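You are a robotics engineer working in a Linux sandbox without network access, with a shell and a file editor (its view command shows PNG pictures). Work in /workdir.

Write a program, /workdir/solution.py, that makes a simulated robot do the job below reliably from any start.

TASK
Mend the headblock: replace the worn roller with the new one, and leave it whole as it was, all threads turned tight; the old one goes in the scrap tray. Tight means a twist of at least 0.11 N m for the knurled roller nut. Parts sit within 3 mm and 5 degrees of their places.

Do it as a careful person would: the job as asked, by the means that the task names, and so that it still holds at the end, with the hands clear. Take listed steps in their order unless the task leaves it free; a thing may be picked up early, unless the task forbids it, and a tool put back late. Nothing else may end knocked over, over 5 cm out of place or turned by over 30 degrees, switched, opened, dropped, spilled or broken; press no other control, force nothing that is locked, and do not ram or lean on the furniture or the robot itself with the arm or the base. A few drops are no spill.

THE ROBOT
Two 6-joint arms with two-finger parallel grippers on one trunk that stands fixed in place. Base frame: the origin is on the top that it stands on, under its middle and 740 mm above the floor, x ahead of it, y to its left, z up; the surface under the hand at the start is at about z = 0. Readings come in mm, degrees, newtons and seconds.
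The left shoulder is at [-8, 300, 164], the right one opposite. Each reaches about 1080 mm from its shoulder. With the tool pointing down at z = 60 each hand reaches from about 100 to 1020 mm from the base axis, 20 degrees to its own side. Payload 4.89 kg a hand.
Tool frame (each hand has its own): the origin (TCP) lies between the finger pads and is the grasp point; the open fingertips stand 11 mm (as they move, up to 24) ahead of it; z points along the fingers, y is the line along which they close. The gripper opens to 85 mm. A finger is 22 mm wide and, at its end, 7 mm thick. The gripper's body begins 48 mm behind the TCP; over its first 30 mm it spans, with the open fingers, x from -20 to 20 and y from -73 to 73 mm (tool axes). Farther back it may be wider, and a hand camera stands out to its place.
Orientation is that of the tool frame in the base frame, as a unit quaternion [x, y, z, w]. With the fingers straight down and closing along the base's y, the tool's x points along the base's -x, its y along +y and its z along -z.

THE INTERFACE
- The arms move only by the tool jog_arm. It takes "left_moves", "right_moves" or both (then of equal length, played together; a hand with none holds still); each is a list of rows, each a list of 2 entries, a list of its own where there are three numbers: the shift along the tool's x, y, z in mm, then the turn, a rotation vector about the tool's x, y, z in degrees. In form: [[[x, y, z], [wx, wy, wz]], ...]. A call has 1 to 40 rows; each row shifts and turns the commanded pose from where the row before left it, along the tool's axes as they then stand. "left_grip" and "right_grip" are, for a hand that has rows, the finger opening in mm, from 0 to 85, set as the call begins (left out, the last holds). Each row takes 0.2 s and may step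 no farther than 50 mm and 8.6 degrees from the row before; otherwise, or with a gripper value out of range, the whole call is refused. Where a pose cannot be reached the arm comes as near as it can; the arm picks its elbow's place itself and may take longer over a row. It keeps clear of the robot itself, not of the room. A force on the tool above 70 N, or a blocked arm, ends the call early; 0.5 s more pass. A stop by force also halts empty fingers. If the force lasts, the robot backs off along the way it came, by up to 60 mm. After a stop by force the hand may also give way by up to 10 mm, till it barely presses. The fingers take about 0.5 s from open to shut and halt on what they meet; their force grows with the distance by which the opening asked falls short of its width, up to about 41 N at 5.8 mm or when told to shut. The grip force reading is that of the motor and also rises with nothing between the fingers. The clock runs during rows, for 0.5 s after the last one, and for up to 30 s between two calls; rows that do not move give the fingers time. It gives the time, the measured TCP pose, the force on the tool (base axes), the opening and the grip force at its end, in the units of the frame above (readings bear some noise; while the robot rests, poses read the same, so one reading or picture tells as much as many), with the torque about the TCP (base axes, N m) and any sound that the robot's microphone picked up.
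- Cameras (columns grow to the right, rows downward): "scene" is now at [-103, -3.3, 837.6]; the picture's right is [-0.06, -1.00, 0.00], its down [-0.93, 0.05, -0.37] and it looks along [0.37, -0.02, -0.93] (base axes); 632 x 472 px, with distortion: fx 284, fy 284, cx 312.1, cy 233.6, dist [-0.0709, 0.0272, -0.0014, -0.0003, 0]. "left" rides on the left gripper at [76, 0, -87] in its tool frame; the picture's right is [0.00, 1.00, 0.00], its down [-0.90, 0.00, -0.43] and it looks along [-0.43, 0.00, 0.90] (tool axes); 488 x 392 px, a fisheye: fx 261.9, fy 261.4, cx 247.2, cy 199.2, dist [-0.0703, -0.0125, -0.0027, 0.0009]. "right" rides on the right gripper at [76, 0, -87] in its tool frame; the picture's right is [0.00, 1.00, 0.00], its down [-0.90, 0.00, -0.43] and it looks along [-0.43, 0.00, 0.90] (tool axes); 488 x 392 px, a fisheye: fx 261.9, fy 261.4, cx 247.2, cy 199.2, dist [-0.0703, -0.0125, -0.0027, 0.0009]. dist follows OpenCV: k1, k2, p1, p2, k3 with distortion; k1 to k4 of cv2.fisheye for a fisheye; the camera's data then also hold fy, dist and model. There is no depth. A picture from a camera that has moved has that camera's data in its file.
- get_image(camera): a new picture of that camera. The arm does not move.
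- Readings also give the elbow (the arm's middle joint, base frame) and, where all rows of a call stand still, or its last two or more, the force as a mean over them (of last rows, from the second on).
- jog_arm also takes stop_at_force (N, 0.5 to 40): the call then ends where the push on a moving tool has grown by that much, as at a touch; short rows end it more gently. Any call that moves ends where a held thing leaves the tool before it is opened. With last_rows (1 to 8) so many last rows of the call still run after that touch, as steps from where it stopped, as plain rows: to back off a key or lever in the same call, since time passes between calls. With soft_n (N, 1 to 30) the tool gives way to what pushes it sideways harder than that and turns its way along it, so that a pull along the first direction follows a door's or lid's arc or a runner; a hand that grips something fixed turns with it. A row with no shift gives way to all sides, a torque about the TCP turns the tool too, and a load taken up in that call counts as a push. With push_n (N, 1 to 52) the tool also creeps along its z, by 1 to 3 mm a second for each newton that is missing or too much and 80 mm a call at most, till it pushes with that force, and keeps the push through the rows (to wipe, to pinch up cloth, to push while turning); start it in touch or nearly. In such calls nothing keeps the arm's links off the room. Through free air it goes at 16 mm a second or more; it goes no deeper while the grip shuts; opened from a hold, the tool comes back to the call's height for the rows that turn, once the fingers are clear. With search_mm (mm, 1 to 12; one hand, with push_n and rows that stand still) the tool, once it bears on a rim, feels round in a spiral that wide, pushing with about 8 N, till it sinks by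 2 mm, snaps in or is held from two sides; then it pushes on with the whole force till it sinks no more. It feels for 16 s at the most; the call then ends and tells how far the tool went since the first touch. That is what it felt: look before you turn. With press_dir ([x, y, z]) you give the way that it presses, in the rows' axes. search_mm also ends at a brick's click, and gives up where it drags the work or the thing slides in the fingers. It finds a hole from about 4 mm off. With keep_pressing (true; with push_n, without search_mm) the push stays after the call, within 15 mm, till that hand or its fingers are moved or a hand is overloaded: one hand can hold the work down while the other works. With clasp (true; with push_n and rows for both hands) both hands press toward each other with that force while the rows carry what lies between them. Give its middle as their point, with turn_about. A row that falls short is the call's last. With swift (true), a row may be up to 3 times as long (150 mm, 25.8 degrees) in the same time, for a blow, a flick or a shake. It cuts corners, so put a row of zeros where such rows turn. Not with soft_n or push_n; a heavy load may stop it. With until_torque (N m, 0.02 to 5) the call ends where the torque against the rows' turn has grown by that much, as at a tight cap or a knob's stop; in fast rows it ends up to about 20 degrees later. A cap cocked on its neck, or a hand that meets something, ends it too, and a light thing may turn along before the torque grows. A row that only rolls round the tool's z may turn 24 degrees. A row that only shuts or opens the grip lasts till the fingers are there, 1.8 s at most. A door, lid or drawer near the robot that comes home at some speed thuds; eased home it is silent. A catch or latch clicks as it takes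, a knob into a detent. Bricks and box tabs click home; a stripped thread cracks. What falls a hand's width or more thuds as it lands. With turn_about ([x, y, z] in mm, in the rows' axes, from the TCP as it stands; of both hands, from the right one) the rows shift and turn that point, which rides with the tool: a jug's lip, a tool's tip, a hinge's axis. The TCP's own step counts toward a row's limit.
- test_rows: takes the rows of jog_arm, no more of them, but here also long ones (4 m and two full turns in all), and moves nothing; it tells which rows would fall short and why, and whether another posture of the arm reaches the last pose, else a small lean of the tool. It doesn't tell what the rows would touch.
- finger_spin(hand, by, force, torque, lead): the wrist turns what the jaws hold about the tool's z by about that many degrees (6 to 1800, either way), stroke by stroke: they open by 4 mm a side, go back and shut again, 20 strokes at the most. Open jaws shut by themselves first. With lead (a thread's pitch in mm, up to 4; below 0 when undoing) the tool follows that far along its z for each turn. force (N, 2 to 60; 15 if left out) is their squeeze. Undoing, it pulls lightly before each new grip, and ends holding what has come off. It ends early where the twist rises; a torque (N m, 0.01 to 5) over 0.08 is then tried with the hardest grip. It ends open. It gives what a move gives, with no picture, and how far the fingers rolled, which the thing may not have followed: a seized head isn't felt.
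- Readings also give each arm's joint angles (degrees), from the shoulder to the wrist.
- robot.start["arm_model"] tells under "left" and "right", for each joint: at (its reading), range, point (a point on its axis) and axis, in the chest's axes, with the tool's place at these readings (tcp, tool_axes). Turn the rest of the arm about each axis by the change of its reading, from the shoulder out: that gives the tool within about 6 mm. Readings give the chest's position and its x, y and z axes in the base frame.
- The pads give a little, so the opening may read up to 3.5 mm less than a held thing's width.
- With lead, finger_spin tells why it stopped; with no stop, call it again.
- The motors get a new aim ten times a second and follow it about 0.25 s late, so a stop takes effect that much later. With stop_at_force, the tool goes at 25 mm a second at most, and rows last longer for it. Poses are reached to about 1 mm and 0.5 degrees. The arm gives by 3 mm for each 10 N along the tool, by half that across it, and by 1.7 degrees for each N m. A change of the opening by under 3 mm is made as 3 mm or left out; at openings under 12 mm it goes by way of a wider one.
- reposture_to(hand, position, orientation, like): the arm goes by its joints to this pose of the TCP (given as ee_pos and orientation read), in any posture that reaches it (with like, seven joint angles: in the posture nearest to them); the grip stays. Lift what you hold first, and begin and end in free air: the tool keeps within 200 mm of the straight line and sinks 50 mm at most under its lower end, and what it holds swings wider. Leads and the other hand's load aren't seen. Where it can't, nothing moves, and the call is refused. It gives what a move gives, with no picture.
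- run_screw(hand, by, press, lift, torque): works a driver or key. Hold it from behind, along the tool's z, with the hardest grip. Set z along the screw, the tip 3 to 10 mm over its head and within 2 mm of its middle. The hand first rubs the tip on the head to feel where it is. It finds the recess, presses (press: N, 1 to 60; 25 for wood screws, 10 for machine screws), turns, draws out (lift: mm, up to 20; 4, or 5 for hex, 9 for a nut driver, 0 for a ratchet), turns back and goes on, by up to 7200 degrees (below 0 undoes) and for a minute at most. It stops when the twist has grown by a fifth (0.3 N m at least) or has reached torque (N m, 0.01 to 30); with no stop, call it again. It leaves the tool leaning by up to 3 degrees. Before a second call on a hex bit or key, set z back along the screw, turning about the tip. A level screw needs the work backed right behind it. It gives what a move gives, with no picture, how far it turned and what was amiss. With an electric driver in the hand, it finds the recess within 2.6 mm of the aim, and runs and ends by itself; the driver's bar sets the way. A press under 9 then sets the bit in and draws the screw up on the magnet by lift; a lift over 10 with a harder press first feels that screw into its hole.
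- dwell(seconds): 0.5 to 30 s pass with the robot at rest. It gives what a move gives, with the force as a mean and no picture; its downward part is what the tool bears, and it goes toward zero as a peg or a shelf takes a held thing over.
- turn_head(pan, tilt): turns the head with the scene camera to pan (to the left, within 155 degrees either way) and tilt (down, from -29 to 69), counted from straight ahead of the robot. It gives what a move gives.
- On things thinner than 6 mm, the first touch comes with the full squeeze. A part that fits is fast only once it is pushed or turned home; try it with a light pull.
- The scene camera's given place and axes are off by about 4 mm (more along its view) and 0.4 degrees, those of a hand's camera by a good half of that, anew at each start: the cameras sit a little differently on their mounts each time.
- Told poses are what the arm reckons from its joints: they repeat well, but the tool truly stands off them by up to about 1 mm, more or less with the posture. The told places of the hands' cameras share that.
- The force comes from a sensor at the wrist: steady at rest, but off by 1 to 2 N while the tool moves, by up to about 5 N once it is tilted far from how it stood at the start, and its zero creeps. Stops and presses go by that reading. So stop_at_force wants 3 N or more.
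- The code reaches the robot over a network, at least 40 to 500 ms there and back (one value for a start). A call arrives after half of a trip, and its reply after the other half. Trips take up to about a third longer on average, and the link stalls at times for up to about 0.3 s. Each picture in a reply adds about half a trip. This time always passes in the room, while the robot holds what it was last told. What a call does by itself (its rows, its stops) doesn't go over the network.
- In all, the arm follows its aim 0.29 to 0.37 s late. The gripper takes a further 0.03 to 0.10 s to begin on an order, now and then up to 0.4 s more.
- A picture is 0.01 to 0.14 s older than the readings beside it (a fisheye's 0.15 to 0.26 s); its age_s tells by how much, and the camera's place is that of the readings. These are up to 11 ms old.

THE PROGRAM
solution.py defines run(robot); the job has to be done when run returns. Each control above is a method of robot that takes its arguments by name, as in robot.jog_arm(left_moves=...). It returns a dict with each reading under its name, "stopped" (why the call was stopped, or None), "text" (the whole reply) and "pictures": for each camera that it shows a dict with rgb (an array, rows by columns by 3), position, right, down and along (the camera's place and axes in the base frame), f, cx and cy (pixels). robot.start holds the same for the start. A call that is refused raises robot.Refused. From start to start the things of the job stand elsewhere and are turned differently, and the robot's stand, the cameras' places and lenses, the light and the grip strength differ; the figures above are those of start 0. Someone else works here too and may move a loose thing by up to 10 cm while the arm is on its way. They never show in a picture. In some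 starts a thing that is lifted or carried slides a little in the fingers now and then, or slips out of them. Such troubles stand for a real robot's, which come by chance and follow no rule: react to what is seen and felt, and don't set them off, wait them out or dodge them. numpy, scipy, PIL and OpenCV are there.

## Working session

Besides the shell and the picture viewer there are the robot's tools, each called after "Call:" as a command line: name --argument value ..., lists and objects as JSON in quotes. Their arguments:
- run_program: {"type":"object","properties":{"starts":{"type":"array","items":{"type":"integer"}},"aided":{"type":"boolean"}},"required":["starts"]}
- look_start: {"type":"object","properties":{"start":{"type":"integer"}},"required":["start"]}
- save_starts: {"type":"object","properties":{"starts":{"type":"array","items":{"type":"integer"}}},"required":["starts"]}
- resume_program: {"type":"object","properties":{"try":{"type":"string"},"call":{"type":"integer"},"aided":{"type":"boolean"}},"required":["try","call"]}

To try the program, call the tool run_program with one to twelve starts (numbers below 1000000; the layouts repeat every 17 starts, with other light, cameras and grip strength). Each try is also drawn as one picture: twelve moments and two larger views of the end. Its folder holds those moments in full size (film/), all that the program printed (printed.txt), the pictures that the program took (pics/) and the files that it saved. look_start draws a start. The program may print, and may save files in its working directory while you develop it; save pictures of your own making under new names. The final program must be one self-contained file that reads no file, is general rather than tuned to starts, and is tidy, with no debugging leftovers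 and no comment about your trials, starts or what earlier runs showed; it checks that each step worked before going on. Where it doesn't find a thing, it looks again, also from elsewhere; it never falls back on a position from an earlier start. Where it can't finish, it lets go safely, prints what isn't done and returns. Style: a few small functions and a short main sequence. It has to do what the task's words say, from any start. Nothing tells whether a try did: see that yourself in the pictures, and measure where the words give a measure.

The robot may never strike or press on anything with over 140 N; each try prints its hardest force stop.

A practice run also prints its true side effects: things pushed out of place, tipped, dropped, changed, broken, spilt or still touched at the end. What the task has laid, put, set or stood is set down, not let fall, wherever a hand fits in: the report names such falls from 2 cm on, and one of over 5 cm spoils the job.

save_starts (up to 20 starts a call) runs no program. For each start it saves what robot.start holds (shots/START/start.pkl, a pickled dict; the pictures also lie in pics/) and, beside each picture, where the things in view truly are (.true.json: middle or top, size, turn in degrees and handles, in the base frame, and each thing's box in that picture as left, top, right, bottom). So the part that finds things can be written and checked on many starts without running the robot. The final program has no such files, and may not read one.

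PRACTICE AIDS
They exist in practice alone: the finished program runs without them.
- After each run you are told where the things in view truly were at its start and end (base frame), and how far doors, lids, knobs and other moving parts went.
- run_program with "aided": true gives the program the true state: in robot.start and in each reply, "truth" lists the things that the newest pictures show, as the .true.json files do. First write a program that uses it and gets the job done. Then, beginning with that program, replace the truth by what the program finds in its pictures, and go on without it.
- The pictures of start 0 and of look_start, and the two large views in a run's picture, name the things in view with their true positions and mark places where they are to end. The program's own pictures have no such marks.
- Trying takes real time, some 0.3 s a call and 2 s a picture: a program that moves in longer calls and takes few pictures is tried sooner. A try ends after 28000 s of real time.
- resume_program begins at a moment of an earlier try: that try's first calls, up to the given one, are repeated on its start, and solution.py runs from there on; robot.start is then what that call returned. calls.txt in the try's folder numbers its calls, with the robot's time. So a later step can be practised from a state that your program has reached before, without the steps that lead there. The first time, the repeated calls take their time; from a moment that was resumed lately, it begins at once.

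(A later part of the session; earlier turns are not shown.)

Call:
run_program --starts '[132,133,134,135,136,137,138,139]' --aided false

```text
start 132: the program ran to its end; ended at 759 s after 195 calls; force stops 0; side effects: none; picture: runs/028_start132/film.png
truly, at the start (base frame, mm): new roller middle [131.0, 126.0, 17.0], turned -42.0 degrees; head cover middle [213.0, -170.0, 95.0], turned -90.0 degrees; worn roller middle [203.0, -208.0, 46.0], turned -90.0 degrees; scrap tray top [263.0, 175.0, 19.0], turned -82.0 degrees; headblock leaflet middle [481.0, -329.0, 133.0], turned -97.0 degrees; crew t-shirt middle [509.0, 40.0, 11.0], its own corners (two of the hem, then the upper outer ends) [[389.0, 16.0, 11.0], [389.0, 83.0, 8.0], [480.0, 112.0, 9.0], [477.0, -33.0, 11.0]], the middle of its top edge [385.0, 39.0, 7.0], 26% lying open; headblock middle [215.0, -170.0, 56.0], turned -90.0 degrees; headblock board middle [215.0, 0.0, 8.0], turned -90.0 degrees; scrap tray middle [263.0, 175.0, 28.0], turned -82.0 degrees
truly, at the end (base frame, mm): new roller middle [201.0, -207.0, 46.0], turned -95.0 degrees; head cover middle [211.0, -169.0, 95.0], turned -91.0 degrees; worn roller middle [264.0, 177.0, 27.0], turned -150.0 degrees; scrap tray top [263.0, 175.0, 19.0], turned -83.0 degrees; scrap tray middle [263.0, 175.0, 28.0], turned -83.0 degrees; headblock board middle [215.0, 0.0, 8.0], turned -90.0 degrees; crew t-shirt middle [509.0, 40.0, 11.0], its own corners (two of the hem, then the upper outer ends) [[389.0, 16.0, 11.0], [389.0, 83.0, 8.0], [480.0, 112.0, 9.0], [477.0, -33.0, 11.0]], the middle of its top edge [385.0, 39.0, 7.0], 26% lying open; headblock middle [213.0, -169.0, 56.0], turned -91.0 degrees
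The headblock is mended.

start 133: the program ran to its end; ended at 739 s after 178 calls; force stops 0; side effects: none; picture: runs/028_start133/film.png
truly, at the start (base frame, mm): new roller middle [310.0, -29.0, 23.0], turned 49.0 degrees; head cover middle [263.0, -270.0, 95.0], turned -90.0 degrees; scrap tray top [170.0, 77.0, 14.0], turned 90.0 degrees; crew t-shirt middle [559.0, -60.0, 11.0], its own corners (two of the hem, then the upper outer ends) [[439.0, -84.0, 11.0], [439.0, -17.0, 8.0], [530.0, 12.0, 9.0], [527.0, -133.0, 11.0]], the middle of its top edge [435.0, -61.0, 7.0], 26% lying open; headblock leaflet middle [512.0, -432.0, 133.0], turned -96.0 degrees; headblock board middle [265.0, -100.0, 8.0], turned -90.0 degrees; headblock middle [265.0, -270.0, 56.0], turned -90.0 degrees; scrap tray middle [168.0, 77.0, 22.0], turned 90.0 degrees
truly, at the end (base frame, mm): new roller middle [251.0, -307.0, 46.0], turned 79.0 degrees; head cover middle [262.0, -269.0, 95.0], turned -90.0 degrees; worn roller middle [149.0, 76.0, 12.0], turned -150.0 degrees; scrap tray top [148.0, 76.0, 4.0], turned 90.0 degrees; scrap tray middle [148.0, 76.0, 13.0], turned 90.0 degrees; headblock board middle [265.0, -100.0, 8.0], turned -90.0 degrees; crew t-shirt middle [559.0, -60.0, 11.0], its own corners (two of the hem, then the upper outer ends) [[439.0, -84.0, 11.0], [439.0, -17.0, 8.0], [530.0, 12.0, 9.0], [527.0, -133.0, 11.0]], the middle of its top edge [435.0, -61.0, 7.0], 26% lying open
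The headblock is mended.

start 134: the program ran to its end; ended at 823 s after 194 calls; force stops 0; side effects: none; picture: runs/028_start134/film.png
truly, at the start (base frame, mm): new roller middle [211.0, 91.0, 23.0], turned -132.0 degrees; roller spacer middle [203.0, -208.0, 59.0], turned -90.0 degrees; knurled roller nut middle [203.0, -208.0, 70.0], turned -90.0 degrees; head cover middle [213.0, -170.0, 95.0], turned -90.0 degrees; worn roller middle [203.0, -208.0, 46.0], turned -90.0 degrees; scrap tray top [215.0, 245.0, 19.0], turned -90.0 degrees; crew t-shirt middle [509.0, 40.0, 11.0], its own corners (two of the hem, then the upper outer ends) [[389.0, 16.0, 11.0], [389.0, 83.0, 8.0], [480.0, 112.0, 9.0], [477.0, -33.0, 11.0]], the middle of its top edge [385.0, 39.0, 7.0], 26% lying open; headblock leaflet middle [508.0, -296.0, 133.0], turned -81.0 degrees; headblock middle [215.0, -170.0, 56.0], turned -90.0 degrees
truly, at the end (base frame, mm): new roller middle [202.0, -207.0, 46.0], turned -103.0 degrees; roller spacer middle [202.0, -206.0, 59.0], turned -121.0 degrees; knurled roller nut middle [202.0, -207.0, 70.0], turned -118.0 degrees; head cover middle [212.0, -169.0, 95.0], turned -91.0 degrees; worn roller middle [216.0, 248.0, 27.0], turned -107.0 degrees; scrap tray top [215.0, 245.0, 19.0], turned -90.0 degrees; scrap tray middle [215.0, 245.0, 28.0], turned -90.0 degrees; headblock board middle [215.0, 0.0, 8.0], turned -90.0 degrees; crew t-shirt middle [509.0, 40.0, 11.0], its own corners (two of the hem, then the upper outer ends) [[389.0, 16.0, 11.0], [389.0, 83.0, 8.0], [480.0, 112.0, 9.0], [477.0, -33.0, 11.0]], the middle of its top edge [385.0, 39.0, 7.0], 26% lying open; headblock middle [214.0, -169.0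, 56.0], turned -91.0 degrees
Setback: the fingers did not close on the nut
The headblock is mended.

start 135: the program ran to its end; ended at 828 s after 212 calls; force stops 0; side effects: none; picture: runs/028_start135/film.png
truly, at the start (base frame, mm): new roller middle [123.0, 170.0, 17.0], turned -90.0 degrees; roller spacer middle [203.0, -108.0, 59.0], turned -90.0 degrees; knurled roller nut middle [203.0, -108.0, 70.0], turned -90.0 degrees; head cover middle [213.0, -70.0, 95.0], turned -90.0 degrees; worn roller middle [203.0, -108.0, 46.0], turned -90.0 degrees; scrap tray top [261.0, 189.0, 19.0], turned 102.0 degrees; headblock leaflet middle [464.0, -251.0, 133.0], turned -80.0 degrees; crew t-shirt middle [509.0, 140.0, 11.0], its own corners (two of the hem, then the upper outer ends) [[389.0, 116.0, 11.0], [389.0, 183.0, 8.0], [480.0, 212.0, 9.0], [477.0, 67.0, 11.0]], the middle of its top edge [385.0, 139.0, 7.0], 26% lying open; scrap tray middle [261.0, 189.0, 28.0], turned 102.0 degrees
truly, at the end (base frame, mm): head cover middle [212.0, -69.0, 95.0], turned -91.0 degrees; worn roller middle [262.0, 189.0, 27.0], turned -149.0 degrees; scrap tray top [261.0, 189.0, 19.0], turned 102.0 degrees; scrap tray middle [261.0, 189.0, 28.0], turned 102.0 degrees; headblock board middle [215.0, 100.0, 8.0], turned -90.0 degrees; headblock middle [214.0, -69.0, 56.0], turned -91.0 degrees; crew t-shirt middle [509.0, 140.0, 11.0], its own corners (two of the hem, then the upper outer ends) [[389.0, 116.0, 11.0], [389.0, 183.0, 8.0], [480.0, 212.0, 9.0], [477.0, 67.0, 11.0]], the middle of its top edge [385.0, 139.0, 7.0], 26% lying open
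Setback: the worn roller slipped from the fingers
The headblock is mended.

start 136: the program ran to its end; ended at 781 s after 179 calls; force stops 0; side effects: none; picture: runs/028_start136/film.png
truly, at the start (base frame, mm): new roller middle [276.0, 106.0, 23.0], turned 67.0 degrees; head cover middle [213.0, -170.0, 95.0], turned -90.0 degrees; worn roller middle [203.0, -208.0, 46.0], turned -90.0 degrees; scrap tray top [203.0, 202.0, 19.0], turned 78.0 degrees; headblock leaflet middle [416.0, -326.0, 133.0], turned -93.0 degrees; crew t-shirt middle [509.0, 40.0, 11.0], its own corners (two of the hem, then the upper outer ends) [[389.0, 16.0, 11.0], [389.0, 83.0, 8.0], [480.0, 112.0, 9.0], [477.0, -33.0, 11.0]], the middle of its top edge [385.0, 39.0, 7.0], 26% lying open; headblock board middle [215.0, 0.0, 8.0], turned -90.0 degrees; headblock middle [215.0, -170.0, 56.0], turned -90.0 degrees; scrap tray middle [203.0, 202.0, 28.0], turned 78.0 degrees
truly, at the end (base frame, mm): new roller middle [202.0, -206.0, 46.0], turned 96.0 degrees; head cover middle [213.0, -168.0, 95.0], turned -90.0 degrees; worn roller middle [203.0, 203.0, 27.0], turned -147.0 degrees; scrap tray top [203.0, 202.0, 19.0], turned 78.0 degrees; scrap tray middle [203.0, 202.0, 28.0], turned 78.0 degrees; headblock board middle [215.0, 0.0, 8.0], turned -90.0 degrees; crew t-shirt middle [509.0, 40.0, 11.0], its own corners (two of the hem, then the upper outer ends) [[389.0, 16.0, 11.0], [389.0, 83.0, 8.0], [480.0, 112.0, 9.0], [477.0, -33.0, 11.0]], the middle of its top edge [385.0, 39.0, 7.0], 26% lying open; headblock middle [215.0, -168.0, 56.0], turned -90.0 degrees
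The headblock is mended.

start 137: the program ran to its end; ended at 818 s after 210 calls; force stops 0; side effects: none; picture: runs/028_start137/film.png
truly, at the start (base frame, mm): new roller middle [165.0, 58.0, 23.0], turned -92.0 degrees; head cover middle [213.0, -170.0, 95.0], turned -90.0 degrees; worn roller middle [203.0, -208.0, 46.0], turned -90.0 degrees; scrap tray top [215.0, 245.0, 19.0], turned -90.0 degrees; crew t-shirt middle [509.0, 40.0, 11.0], its own corners (two of the hem, then the upper outer ends) [[389.0, 16.0, 11.0], [389.0, 83.0, 8.0], [480.0, 112.0, 9.0], [477.0, -33.0, 11.0]], the middle of its top edge [385.0, 39.0, 7.0], 26% lying open; headblock leaflet middle [493.0, -324.0, 133.0], turned -95.0 degrees; headblock board middle [215.0, 0.0, 8.0], turned -90.0 degrees; headblock middle [215.0, -170.0, 56.0], turned -90.0 degrees
truly, at the end (base frame, mm): new roller middle [202.0, -207.0, 46.0], turned -62.0 degrees; head cover middle [212.0, -170.0, 95.0], turned -90.0 degrees; worn roller middle [213.0, 243.0, 27.0], turned -109.0 degrees; scrap tray top [215.0, 245.0, 19.0], turned -90.0 degrees; scrap tray middle [215.0, 245.0, 28.0], turned -90.0 degrees; headblock board middle [215.0, 0.0, 8.0], turned -90.0 degrees; crew t-shirt middle [509.0, 40.0, 11.0], its own corners (two of the hem, then the upper outer ends) [[389.0, 16.0, 11.0], [389.0, 83.0, 8.0], [480.0, 112.0, 9.0], [477.0, -33.0, 11.0]], the middle of its top edge [385.0, 39.0, 7.0], 26% lying open; headblock middle [214.0, -170.0, 56.0], turned -90.0 degrees
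Setback: the cover slipped from the fingers
Setback: the cover slipped from the fingers
The headblock is mended.

start 138: the program ran to its end; ended at 768 s after 177 calls; force stops 0; side effects: none; picture: runs/028_start138/film.png
truly, at the start (base frame, mm): new roller middle [274.0, 105.0, 23.0], turned -98.0 degrees; head cover middle [213.0, -170.0, 95.0], turned -90.0 degrees; worn roller middle [203.0, -208.0, 46.0], turned -90.0 degrees; scrap tray top [158.0, 149.0, 19.0], turned -76.0 degrees; crew t-shirt middle [509.0, 40.0, 11.0], its own corners (two of the hem, then the upper outer ends) [[389.0, 16.0, 11.0], [389.0, 83.0, 8.0], [480.0, 112.0, 9.0], [477.0, -33.0, 11.0]], the middle of its top edge [385.0, 39.0, 7.0], 26% lying open; headblock leaflet middle [454.0, -286.0, 133.0], turned -96.0 degrees; headblock middle [215.0, -170.0, 56.0], turned -90.0 degrees; headblock board middle [215.0, 0.0, 8.0], turned -90.0 degrees; scrap tray middle [158.0, 149.0, 28.0], turned -76.0 degrees
truly, at the end (base frame, mm): new roller middle [202.0, -206.0, 46.0], turned -68.0 degrees; head cover middle [212.0, -168.0, 95.0], turned -90.0 degrees; worn roller middle [159.0, 150.0, 27.0], turned -148.0 degrees; scrap tray top [158.0, 149.0, 19.0], turned -76.0 degrees; scrap tray middle [158.0, 149.0, 28.0], turned -76.0 degrees; headblock board middle [215.0, 0.0, 8.0], turned -90.0 degrees; crew t-shirt middle [509.0, 40.0, 11.0], its own corners (two of the hem, then the upper outer ends) [[389.0, 16.0, 11.0], [389.0, 83.0, 8.0], [480.0, 112.0, 9.0], [477.0, -33.0, 11.0]], the middle of its top edge [385.0, 39.0, 7.0], 26% lying open; headblock middle [214.0, -168.0, 56.0], turned -91.0 degrees
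The headblock is mended.

start 139: the program ran to its end; ended at 792 s after 207 calls; force stops 0; side effects: none; picture: runs/028_start139/film.png
truly, at the start (base frame, mm): new roller middle [121.0, 148.0, 17.0], turned -97.0 degrees; roller spacer middle [203.0, -208.0, 59.0], turned -90.0 degrees; knurled roller nut middle [203.0, -208.0, 70.0], turned -90.0 degrees; head cover middle [213.0, -170.0, 95.0], turned -90.0 degrees; worn roller middle [203.0, -208.0, 46.0], turned -90.0 degrees; scrap tray top [243.0, 142.0, 19.0], turned -37.0 degrees; crew t-shirt middle [509.0, 40.0, 11.0], its own corners (two of the hem, then the upper outer ends) [[389.0, 16.0, 11.0], [389.0, 83.0, 8.0], [480.0, 112.0, 9.0], [477.0, -33.0, 11.0]], the middle of its top edge [385.0, 39.0, 7.0], 26% lying open; headblock leaflet middle [502.0, -336.0, 133.0], turned -72.0 degrees; headblock middle [215.0, -170.0, 56.0], turned -90.0 degrees
truly, at the end (base frame, mm): new roller middle [202.0, -207.0, 46.0], turned -140.0 degrees; roller spacer middle [202.0, -207.0, 59.0], turned -121.0 degrees; knurled roller nut middle [202.0, -207.0, 70.0], turned -107.0 degrees; head cover middle [212.0, -169.0, 95.0], turned -90.0 degrees; worn roller middle [244.0, 143.0, 27.0], turned -148.0 degrees; scrap tray top [243.0, 142.0, 19.0], turned -37.0 degrees; scrap tray middle [243.0, 142.0, 28.0], turned -37.0 degrees; headblock board middle [215.0, 0.0, 8.0], turned -90.0 degrees; crew t-shirt middle [509.0, 40.0, 11.0], its own corners (two of the hem, then the upper outer ends) [[389.0, 16.0, 11.0], [389.0, 83.0, 8.0], [480.0, 112.0, 9.0], [477.0, -33.0, 11.0]], the middle of its top edge [385.0, 39.0, 7.0], 26% lying open; headblock middle [214.0, -169.0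, 56.0], turned -90.0 degrees
Setback: the cover slipped from the fingers
The headblock is mended.
```

```bash
cd /workdir && md5sum solution.py && ls runs/028_start135 && cat runs/028_start135/printed.txt && echo ---- && cat runs/027_start125/printed.txt && echo ---- && cat runs/028_start134/printed.txt
```

```text
3bf53a25ee6eb55d56c753186cfe2c13  solution.py
calls.txt
film
film.png
pics
printed.txt
solution.py
Setback: the worn roller slipped from the fingers
The headblock is mended.
----
Setback: the cover does not go on
Setback: the cover slipped from the fingers
The headblock is mended.
----
Setback: the fingers did not close on the nut
The headblock is mended.
```

View /workdir/runs/028_start135/film.png

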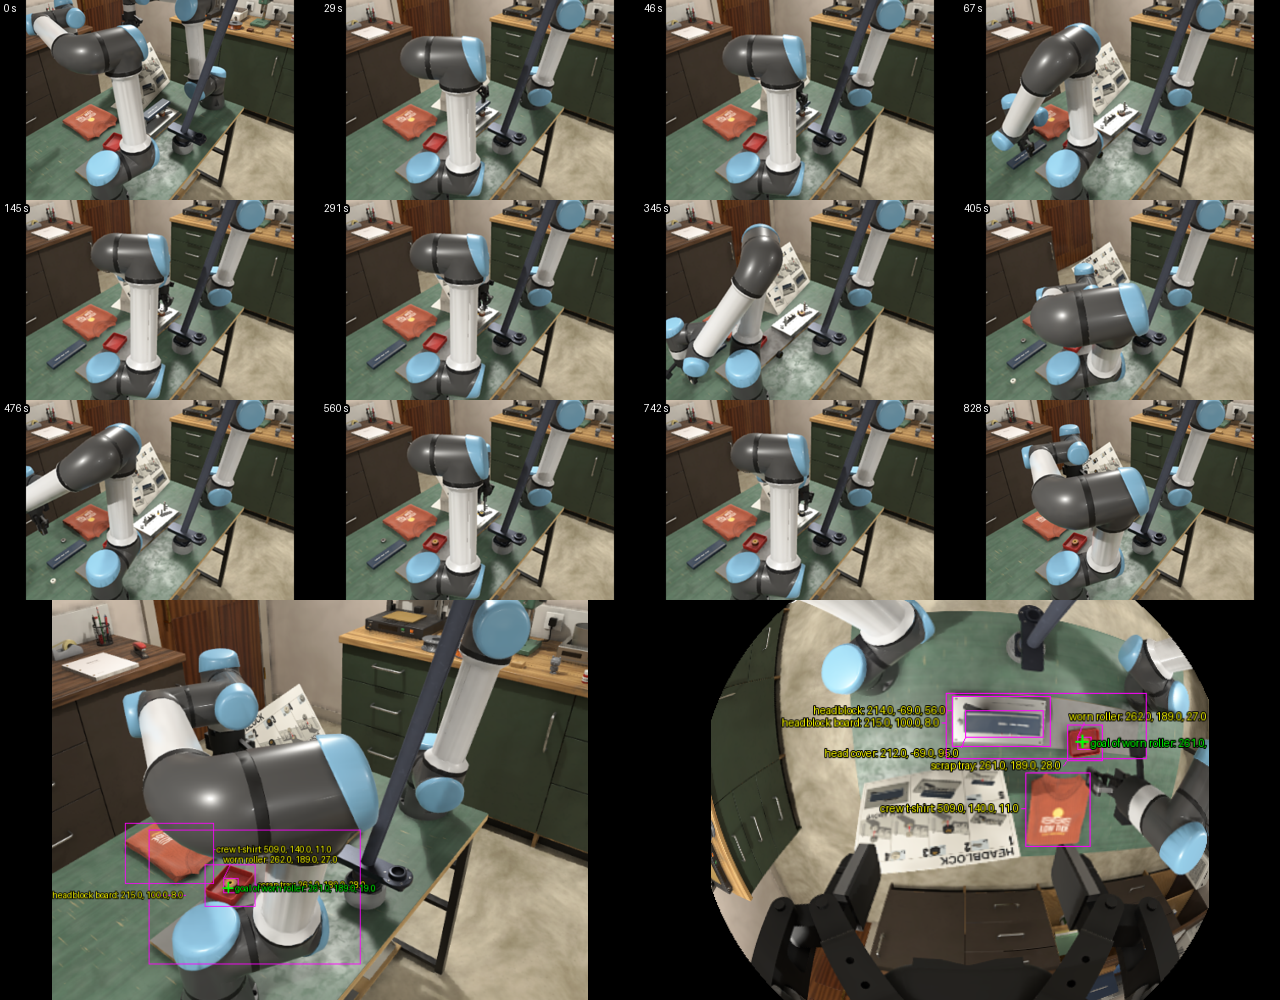

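```bash
cd /workdir && ls runs/028_start135/pics | grep png | tail -30 && tail -70 runs/028_start135/calls.txt | cut -c1-200 && cat dev/pv2.py dev/pl.py
```

```text
101_left.png
110_left.png
112_left.png
119_left.png
121_left.png
124_left.png
126_left.png
128_left.png
130_left.png
132_left.png
135_left.png
137_left.png
146_left.png
153_left.png
155_left.png
164_left.png
172_left.png
174_left.png
176_left.png
184_left.png
193_left.png
195_left.png
197_left.png
206_left.png
217_left.png
219_left.png
222_left.png
224_left.png
232_left.png
240_left.png
143 527.9 s jog_arm
144 529.1 s jog_arm
145 530.9 s jog_arm
146 531.0 s get_image
147 536.0 s jog_arm
148 536.1 s get_image
149 538.3 s jog_arm
150 538.4 s get_image
151 540.9 s jog_arm
152 542.1 s jog_arm
153 547.1 s jog_arm
154 549.6 s jog_arm
155 550.8 s jog_arm
156 553.2 s jog_arm
157 557.9 s jog_arm
158 558.0 s get_image
159 559.9 s jog_arm
160 562.0 s jog_arm
161 564.2 s jog_arm
162 567.6 s jog_arm
163 570.4 s jog_arm
164 571.6 s jog_arm
165 573.4 s jog_arm
166 573.5 s get_image
167 577.9 s jog_arm
168 577.9 s get_image
169 580.5 s jog_arm
170 580.6 s get_image
171 583.5 s jog_arm
172 584.5 s jog_arm
173 589.5 s jog_arm
174 592.1 s jog_arm
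175 593.3 s jog_arm
176 595.7 s jog_arm
177 600.2 s jog_arm
178 600.3 s get_image
179 602.2 s jog_arm
180 604.5 s jog_arm
181 606.7 s jog_arm
182 612.6 s jog_arm
183 678.9 s finger_spin
184 742.5 s finger_spin
185 777.6 s finger_spin
186 779.6 s jog_arm
187 779.6 s get_image
188 781.4 s jog_arm
189 781.5 s get_image
190 786.2 s jog_arm
191 786.4 s get_image
192 789.5 s jog_arm
193 789.6 s get_image
194 791.9 s jog_arm
195 793.0 s jog_arm
196 798.2 s jog_arm
197 800.8 s jog_arm
198 802.6 s jog_arm
199 804.9 s jog_arm
200 809.5 s jog_arm
201 809.6 s get_image
202 811.6 s jog_arm
203 813.2 s jog_arm
204 815.5 s jog_arm
205 817.2 s jog_arm
206 819.2 s jog_arm
207 821.0 s jog_arm
208 821.9 s jog_arm
209 822.0 s get_image
210 823.2 s jog_arm
211 824.2 s jog_arm
212 828.4 s jog_arm
import sys,cv2,numpy as np,json
ims=[]; nc=int(sys.argv[1])
for a in sys.argv[2:]:
    run,ids=a.split(':')
    for n in ids.split(','):
        d='/workdir/runs/%s/pics/%03d_left'%(run,int(n)); im=cv2.imread(d+'.png'); j=json.load(open(d+'.json'))
        cv2.putText(im,'%s %s %s'%(run[-3:],n,np.round(j['position']).astype(int)),(4,14),0,0.5,(255,255,0),1); ims.append(im)
while len(ims)%nc: ims.append(ims[0]*0)
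cv2.imwrite('/workdir/v/a.png',np.vstack([np.hstack(ims[i:i+nc]) for i in range(0,len(ims),nc)]))
import sys,glob,json,numpy as np
a,b=(int(sys.argv[2]),int(sys.argv[3])) if len(sys.argv)>2 else (0,999)
for p in sorted(glob.glob('/workdir/runs/%s/pics/*_left.json'%sys.argv[1])):
    if a<=int(p[-13:-10])<=b:
        j=json.load(open(p)); print(p[-13:-10]+':%d,%d,%d'%tuple(j['position']),end=' ')
print()
```

```bash
cd /workdir && python3 dev/pv2.py 3 028_start135:137,155,176,195,217,219,222,232,240 && cp v/a.png v/end135.png && python3 dev/pl.py 027_start125 180 300 && python3 dev/pl.py 028_start134 0 300
```

```text
182:138,-169,226 184:138,-168,226 187:474,303,225 189:404,342,226 197:154,-93,252 209:404,341,226 217:140,-170,225 219:475,302,225 221:405,342,227 232:136,-167,226 234:388,213,225 237:242,176,360 239:466,268,226 241:398,307,227 249:151,-92,251 258:210,-92,251 
000:535,26,359 005:200,-148,361 008:211,-246,247 010:134,-169,246 013:210,-95,246 016:322,294,360 019:211,-90,251 029:400,343,228 039:138,-167,225 055:494,297,227 063:135,-166,225 072:337,482,227 080:200,130,361 083:283,281,226 085:217,324,226 087:136,-164,226 096:285,283,227 098:217,324,226 106:284,287,225 108:216,324,226 110:285,285,227 112:216,326,227 114:200,132,361 117:208,93,227 119:209,169,226 127:136,-164,226 135:135,-165,226 137:404,441,226 139:335,482,226 148:133,-163,229 156:135,-166,226 158:424,257,224 160:494,298,226 170:424,257,226 172:516,249,226 174:417,221,360 176:495,264,226 179:565,305,226 187:137,-167,226 199:136,-165,226 201:135,-163,226 203:470,301,227 206:402,341,227 214:150,-88,250 222:211,-89,252 
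```

View /workdir/v/end135.png

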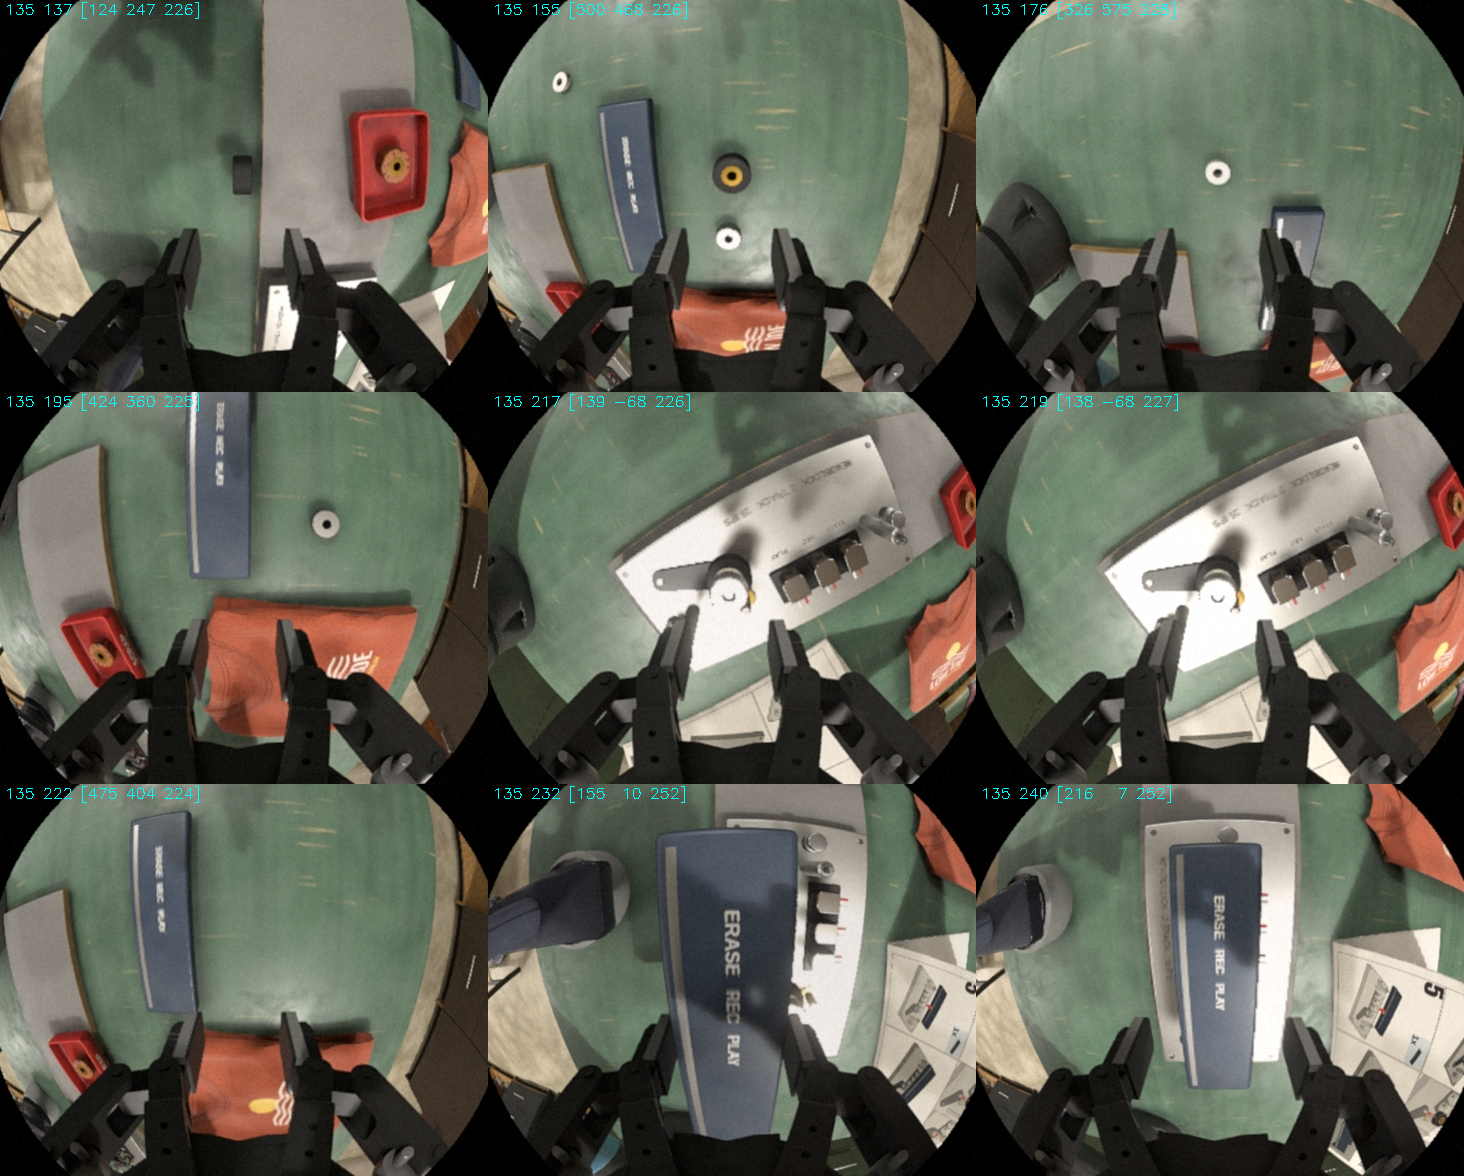

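```bash
cd /workdir && python3 dev/pl.py 028_start135 0 150; ls runs/028_start135/pics | head -12; ls shots | head -50; python3 dev/pv2.py 3 027_start125:189,197,209,217,221,232,234,237,241,249,258 && cp v/a.png v/end125.png; python3 dev/pv2.py 3 028_start134:055,156,158,160,170,172,174,176,179 && cp v/a.png v/end134.png; sed -n 165,240p runs/027_start125/calls.txt | tr '\n' ';'
```

```text
000:470,131,432 005:202,-149,361 008:215,-149,246 010:141,-73,247 013:215,3,246 016:325,392,361 019:216,6,251 029:406,444,225 039:137,-68,224 056:497,399,226 064:140,-70,227 073:326,575,225 081:204,130,361 083:192,225,226 086:261,266,226 088:137,-68,225 099:133,-70,226 101:204,-30,226 110:193,226,226 112:262,267,226 119:192,226,226 121:260,266,226 124:194,225,226 126:263,264,225 128:202,130,362 130:166,100,226 132:259,134,226 135:195,207,226 137:123,247,226 146:497,478,226 
000_left.json
000_left.png
000_right.json
000_right.png
000_scene.json
000_scene.png
005_left.json
005_left.png
008_left.json
008_left.png
010_left.json
010_left.png
0
1
10
11
12
13
14
15
16
2
3
4
5
6
7
8
9
165 747.2 s jog_arm;166 751.8 s jog_arm;167 752.0 s get_image;168 754.0 s jog_arm;169 755.5 s jog_arm;170 757.3 s jog_arm;171 766.8 s jog_arm;172 771.3 s jog_arm;173 776.1 s jog_arm;174 782.7 s jog_arm;175 788.8 s jog_arm;176 790.5 s jog_arm;177 794.8 s jog_arm;178 794.9 s get_image;179 796.7 s jog_arm;180 801.6 s jog_arm;181 804.6 s jog_arm;182 806.3 s jog_arm;183 808.0 s jog_arm;184 812.6 s jog_arm;185 812.8 s get_image;186 817.6 s jog_arm;187 817.8 s get_image;188 820.9 s jog_arm;189 821.1 s get_image;190 823.3 s jog_arm;191 824.3 s jog_arm;192 829.6 s jog_arm;193 832.2 s jog_arm;194 834.2 s jog_arm;195 836.6 s jog_arm;196 838.9 s jog_arm;197 840.2 s jog_arm;198 841.2 s jog_arm;199 845.7 s jog_arm;200 845.8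 s get_image;201 850.1 s jog_arm;202 850.2 s get_image;203 855.8 s jog_arm;204 856.0 s get_image;205 865.6 s jog_arm;206 865.8 s get_image;207 869.0 s jog_arm;208 869.1 s get_image;209 871.4 s jog_arm;210 872.7 s jog_arm;211 877.9 s jog_arm;212 880.6 s jog_arm;213 882.5 s jog_arm;214 885.0 s jog_arm;215 889.6 s jog_arm;216 889.8 s get_image;217 891.8 s jog_arm;218 893.5 s jog_arm;219 896.5 s jog_arm;220 898.3 s jog_arm;221 900.4 s jog_arm;222 902.2 s jog_arm;223 903.3 s jog_arm;224 903.4 s get_image;225 904.7 s jog_arm;226 905.7 s jog_arm;227 910.0 s jog_arm;
```

View /workdir/v/end125.png

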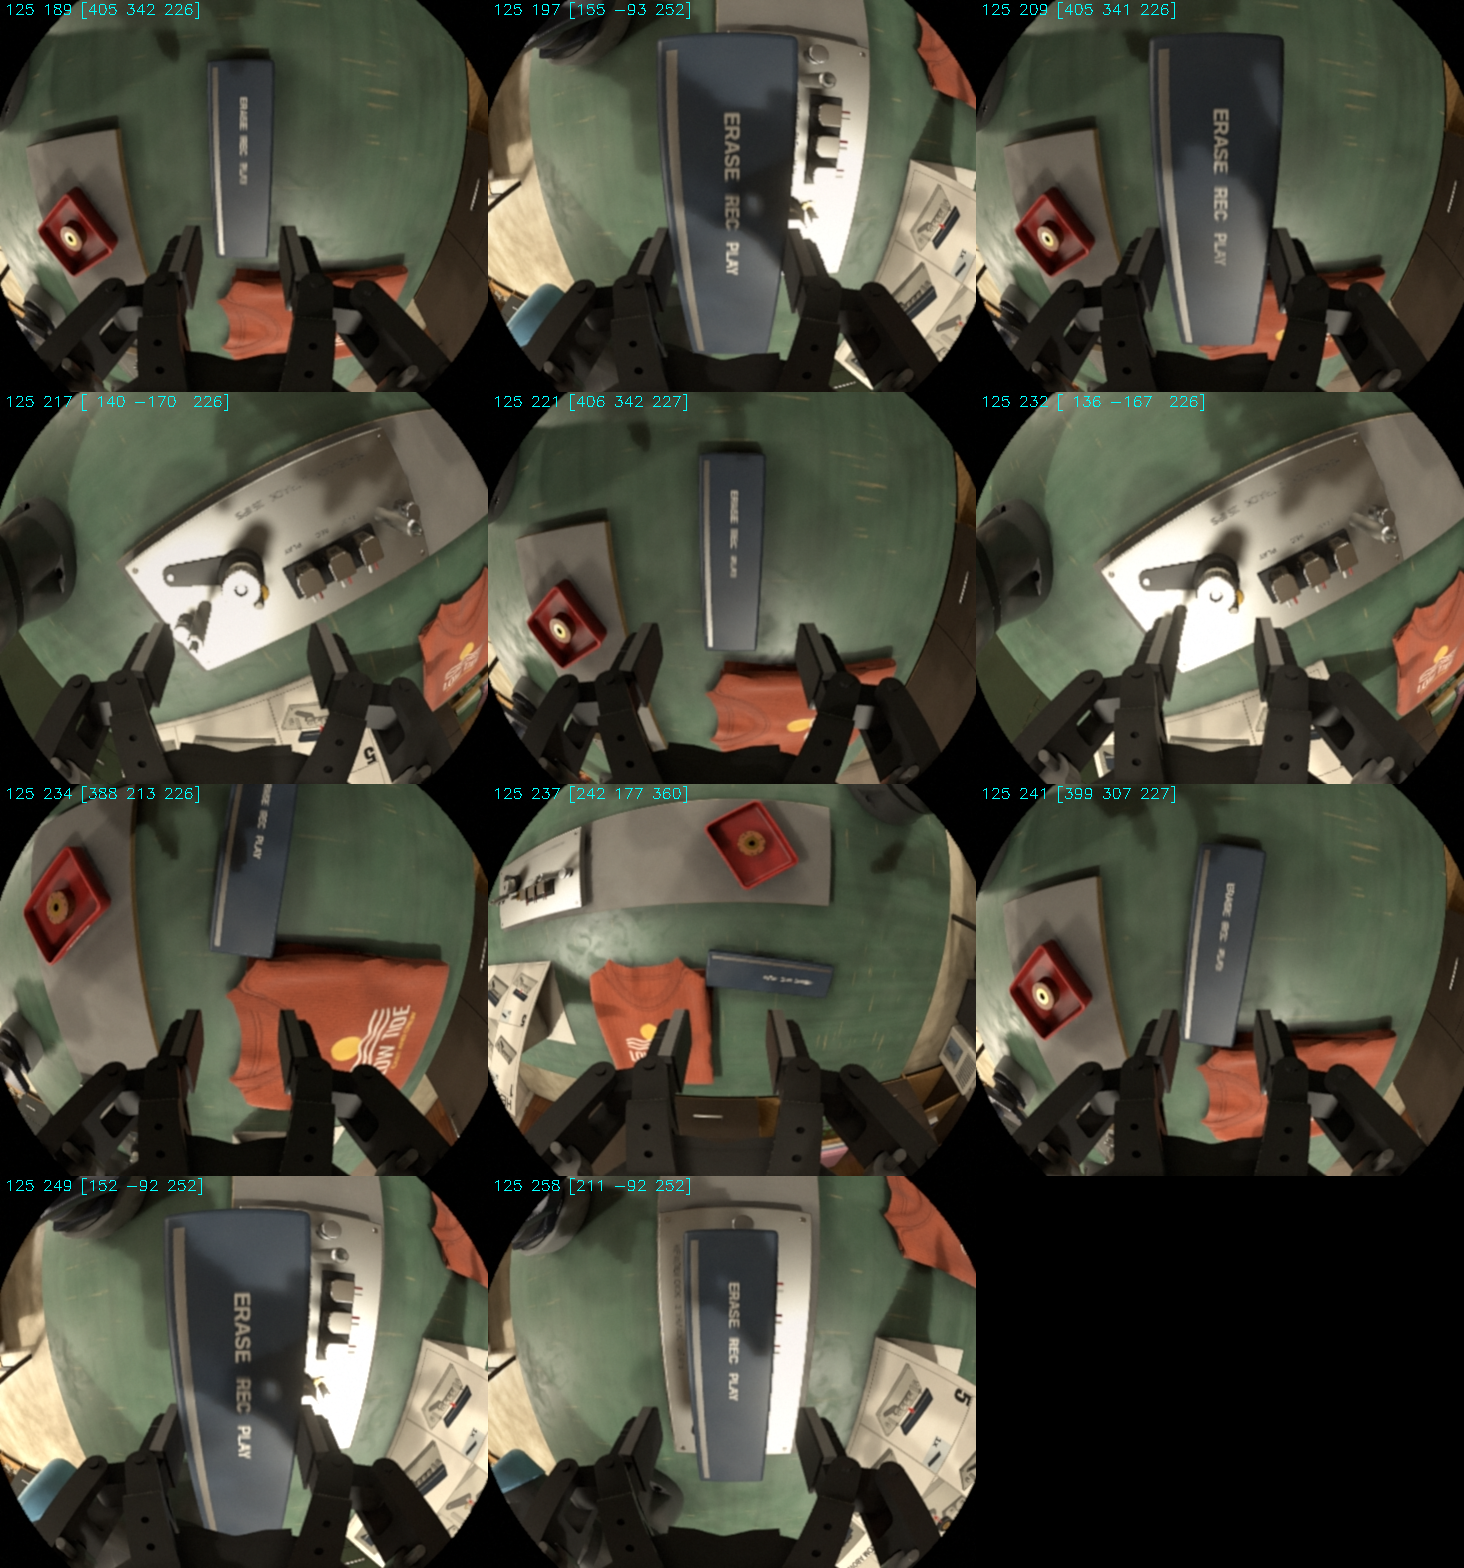

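View /workdir/v/end134.png

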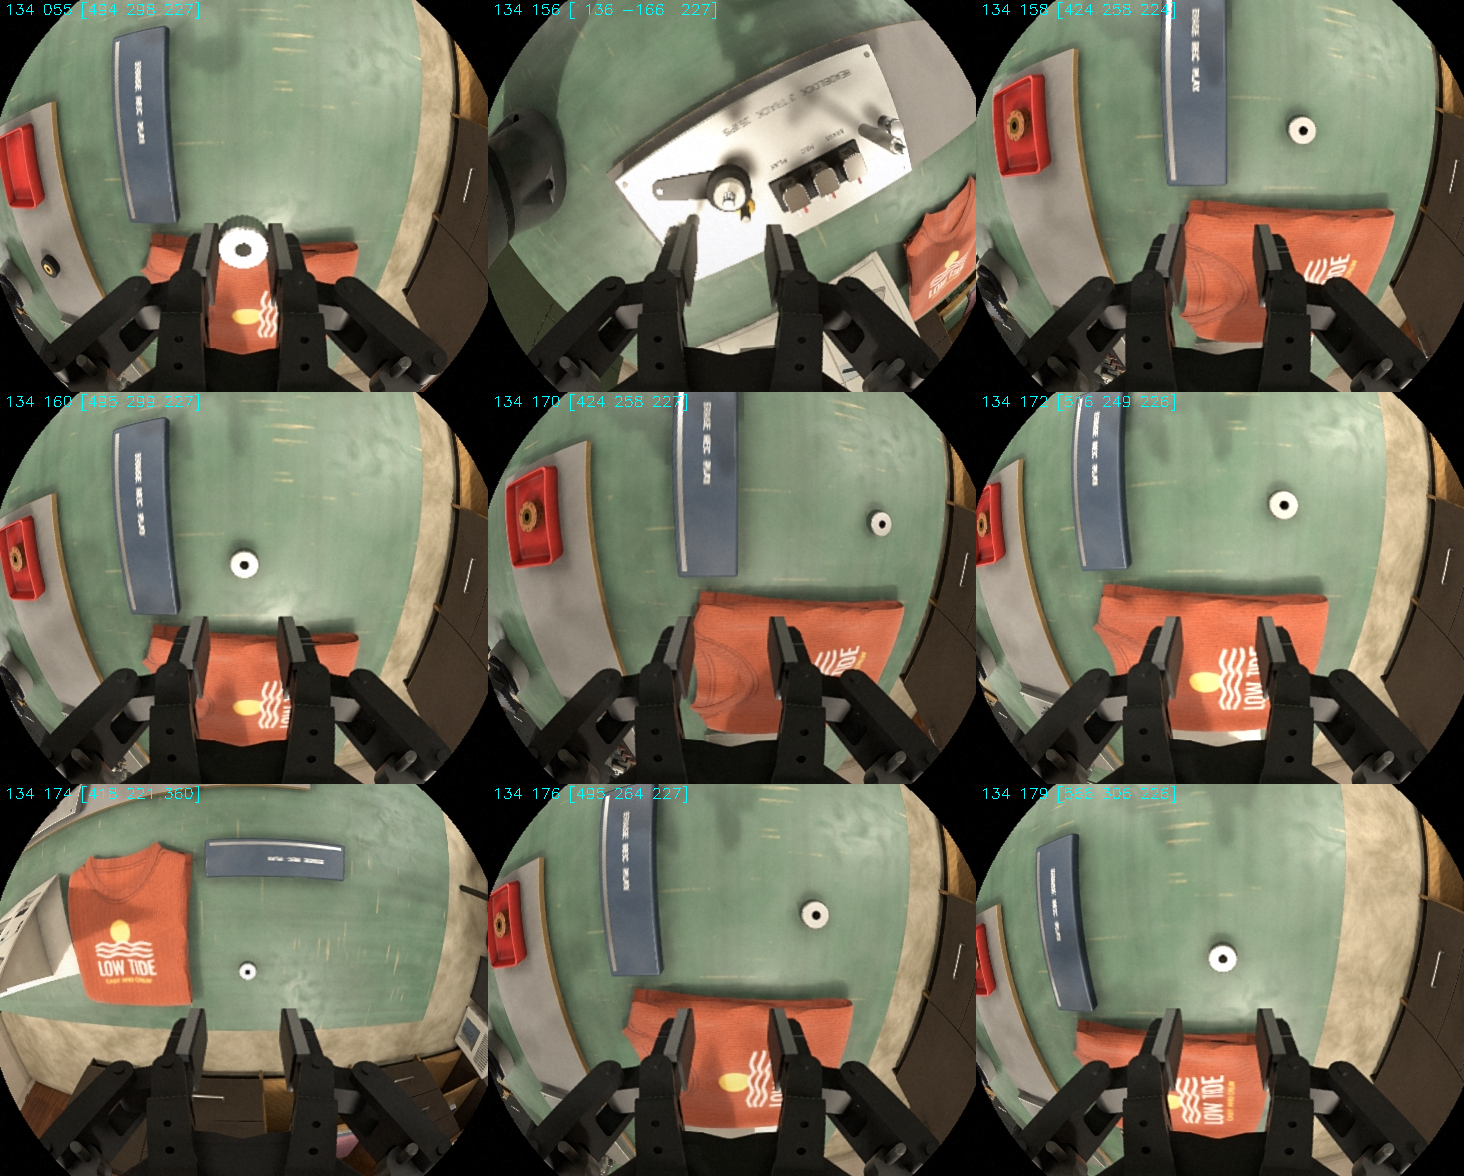

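```bash
cd /workdir && python3 dev/pv2.py 3 028_start135:000,081,083,086,099,101,110,119,124,128,130,132 && cp v/a.png v/mid135.png
```

```text
(no output)
```

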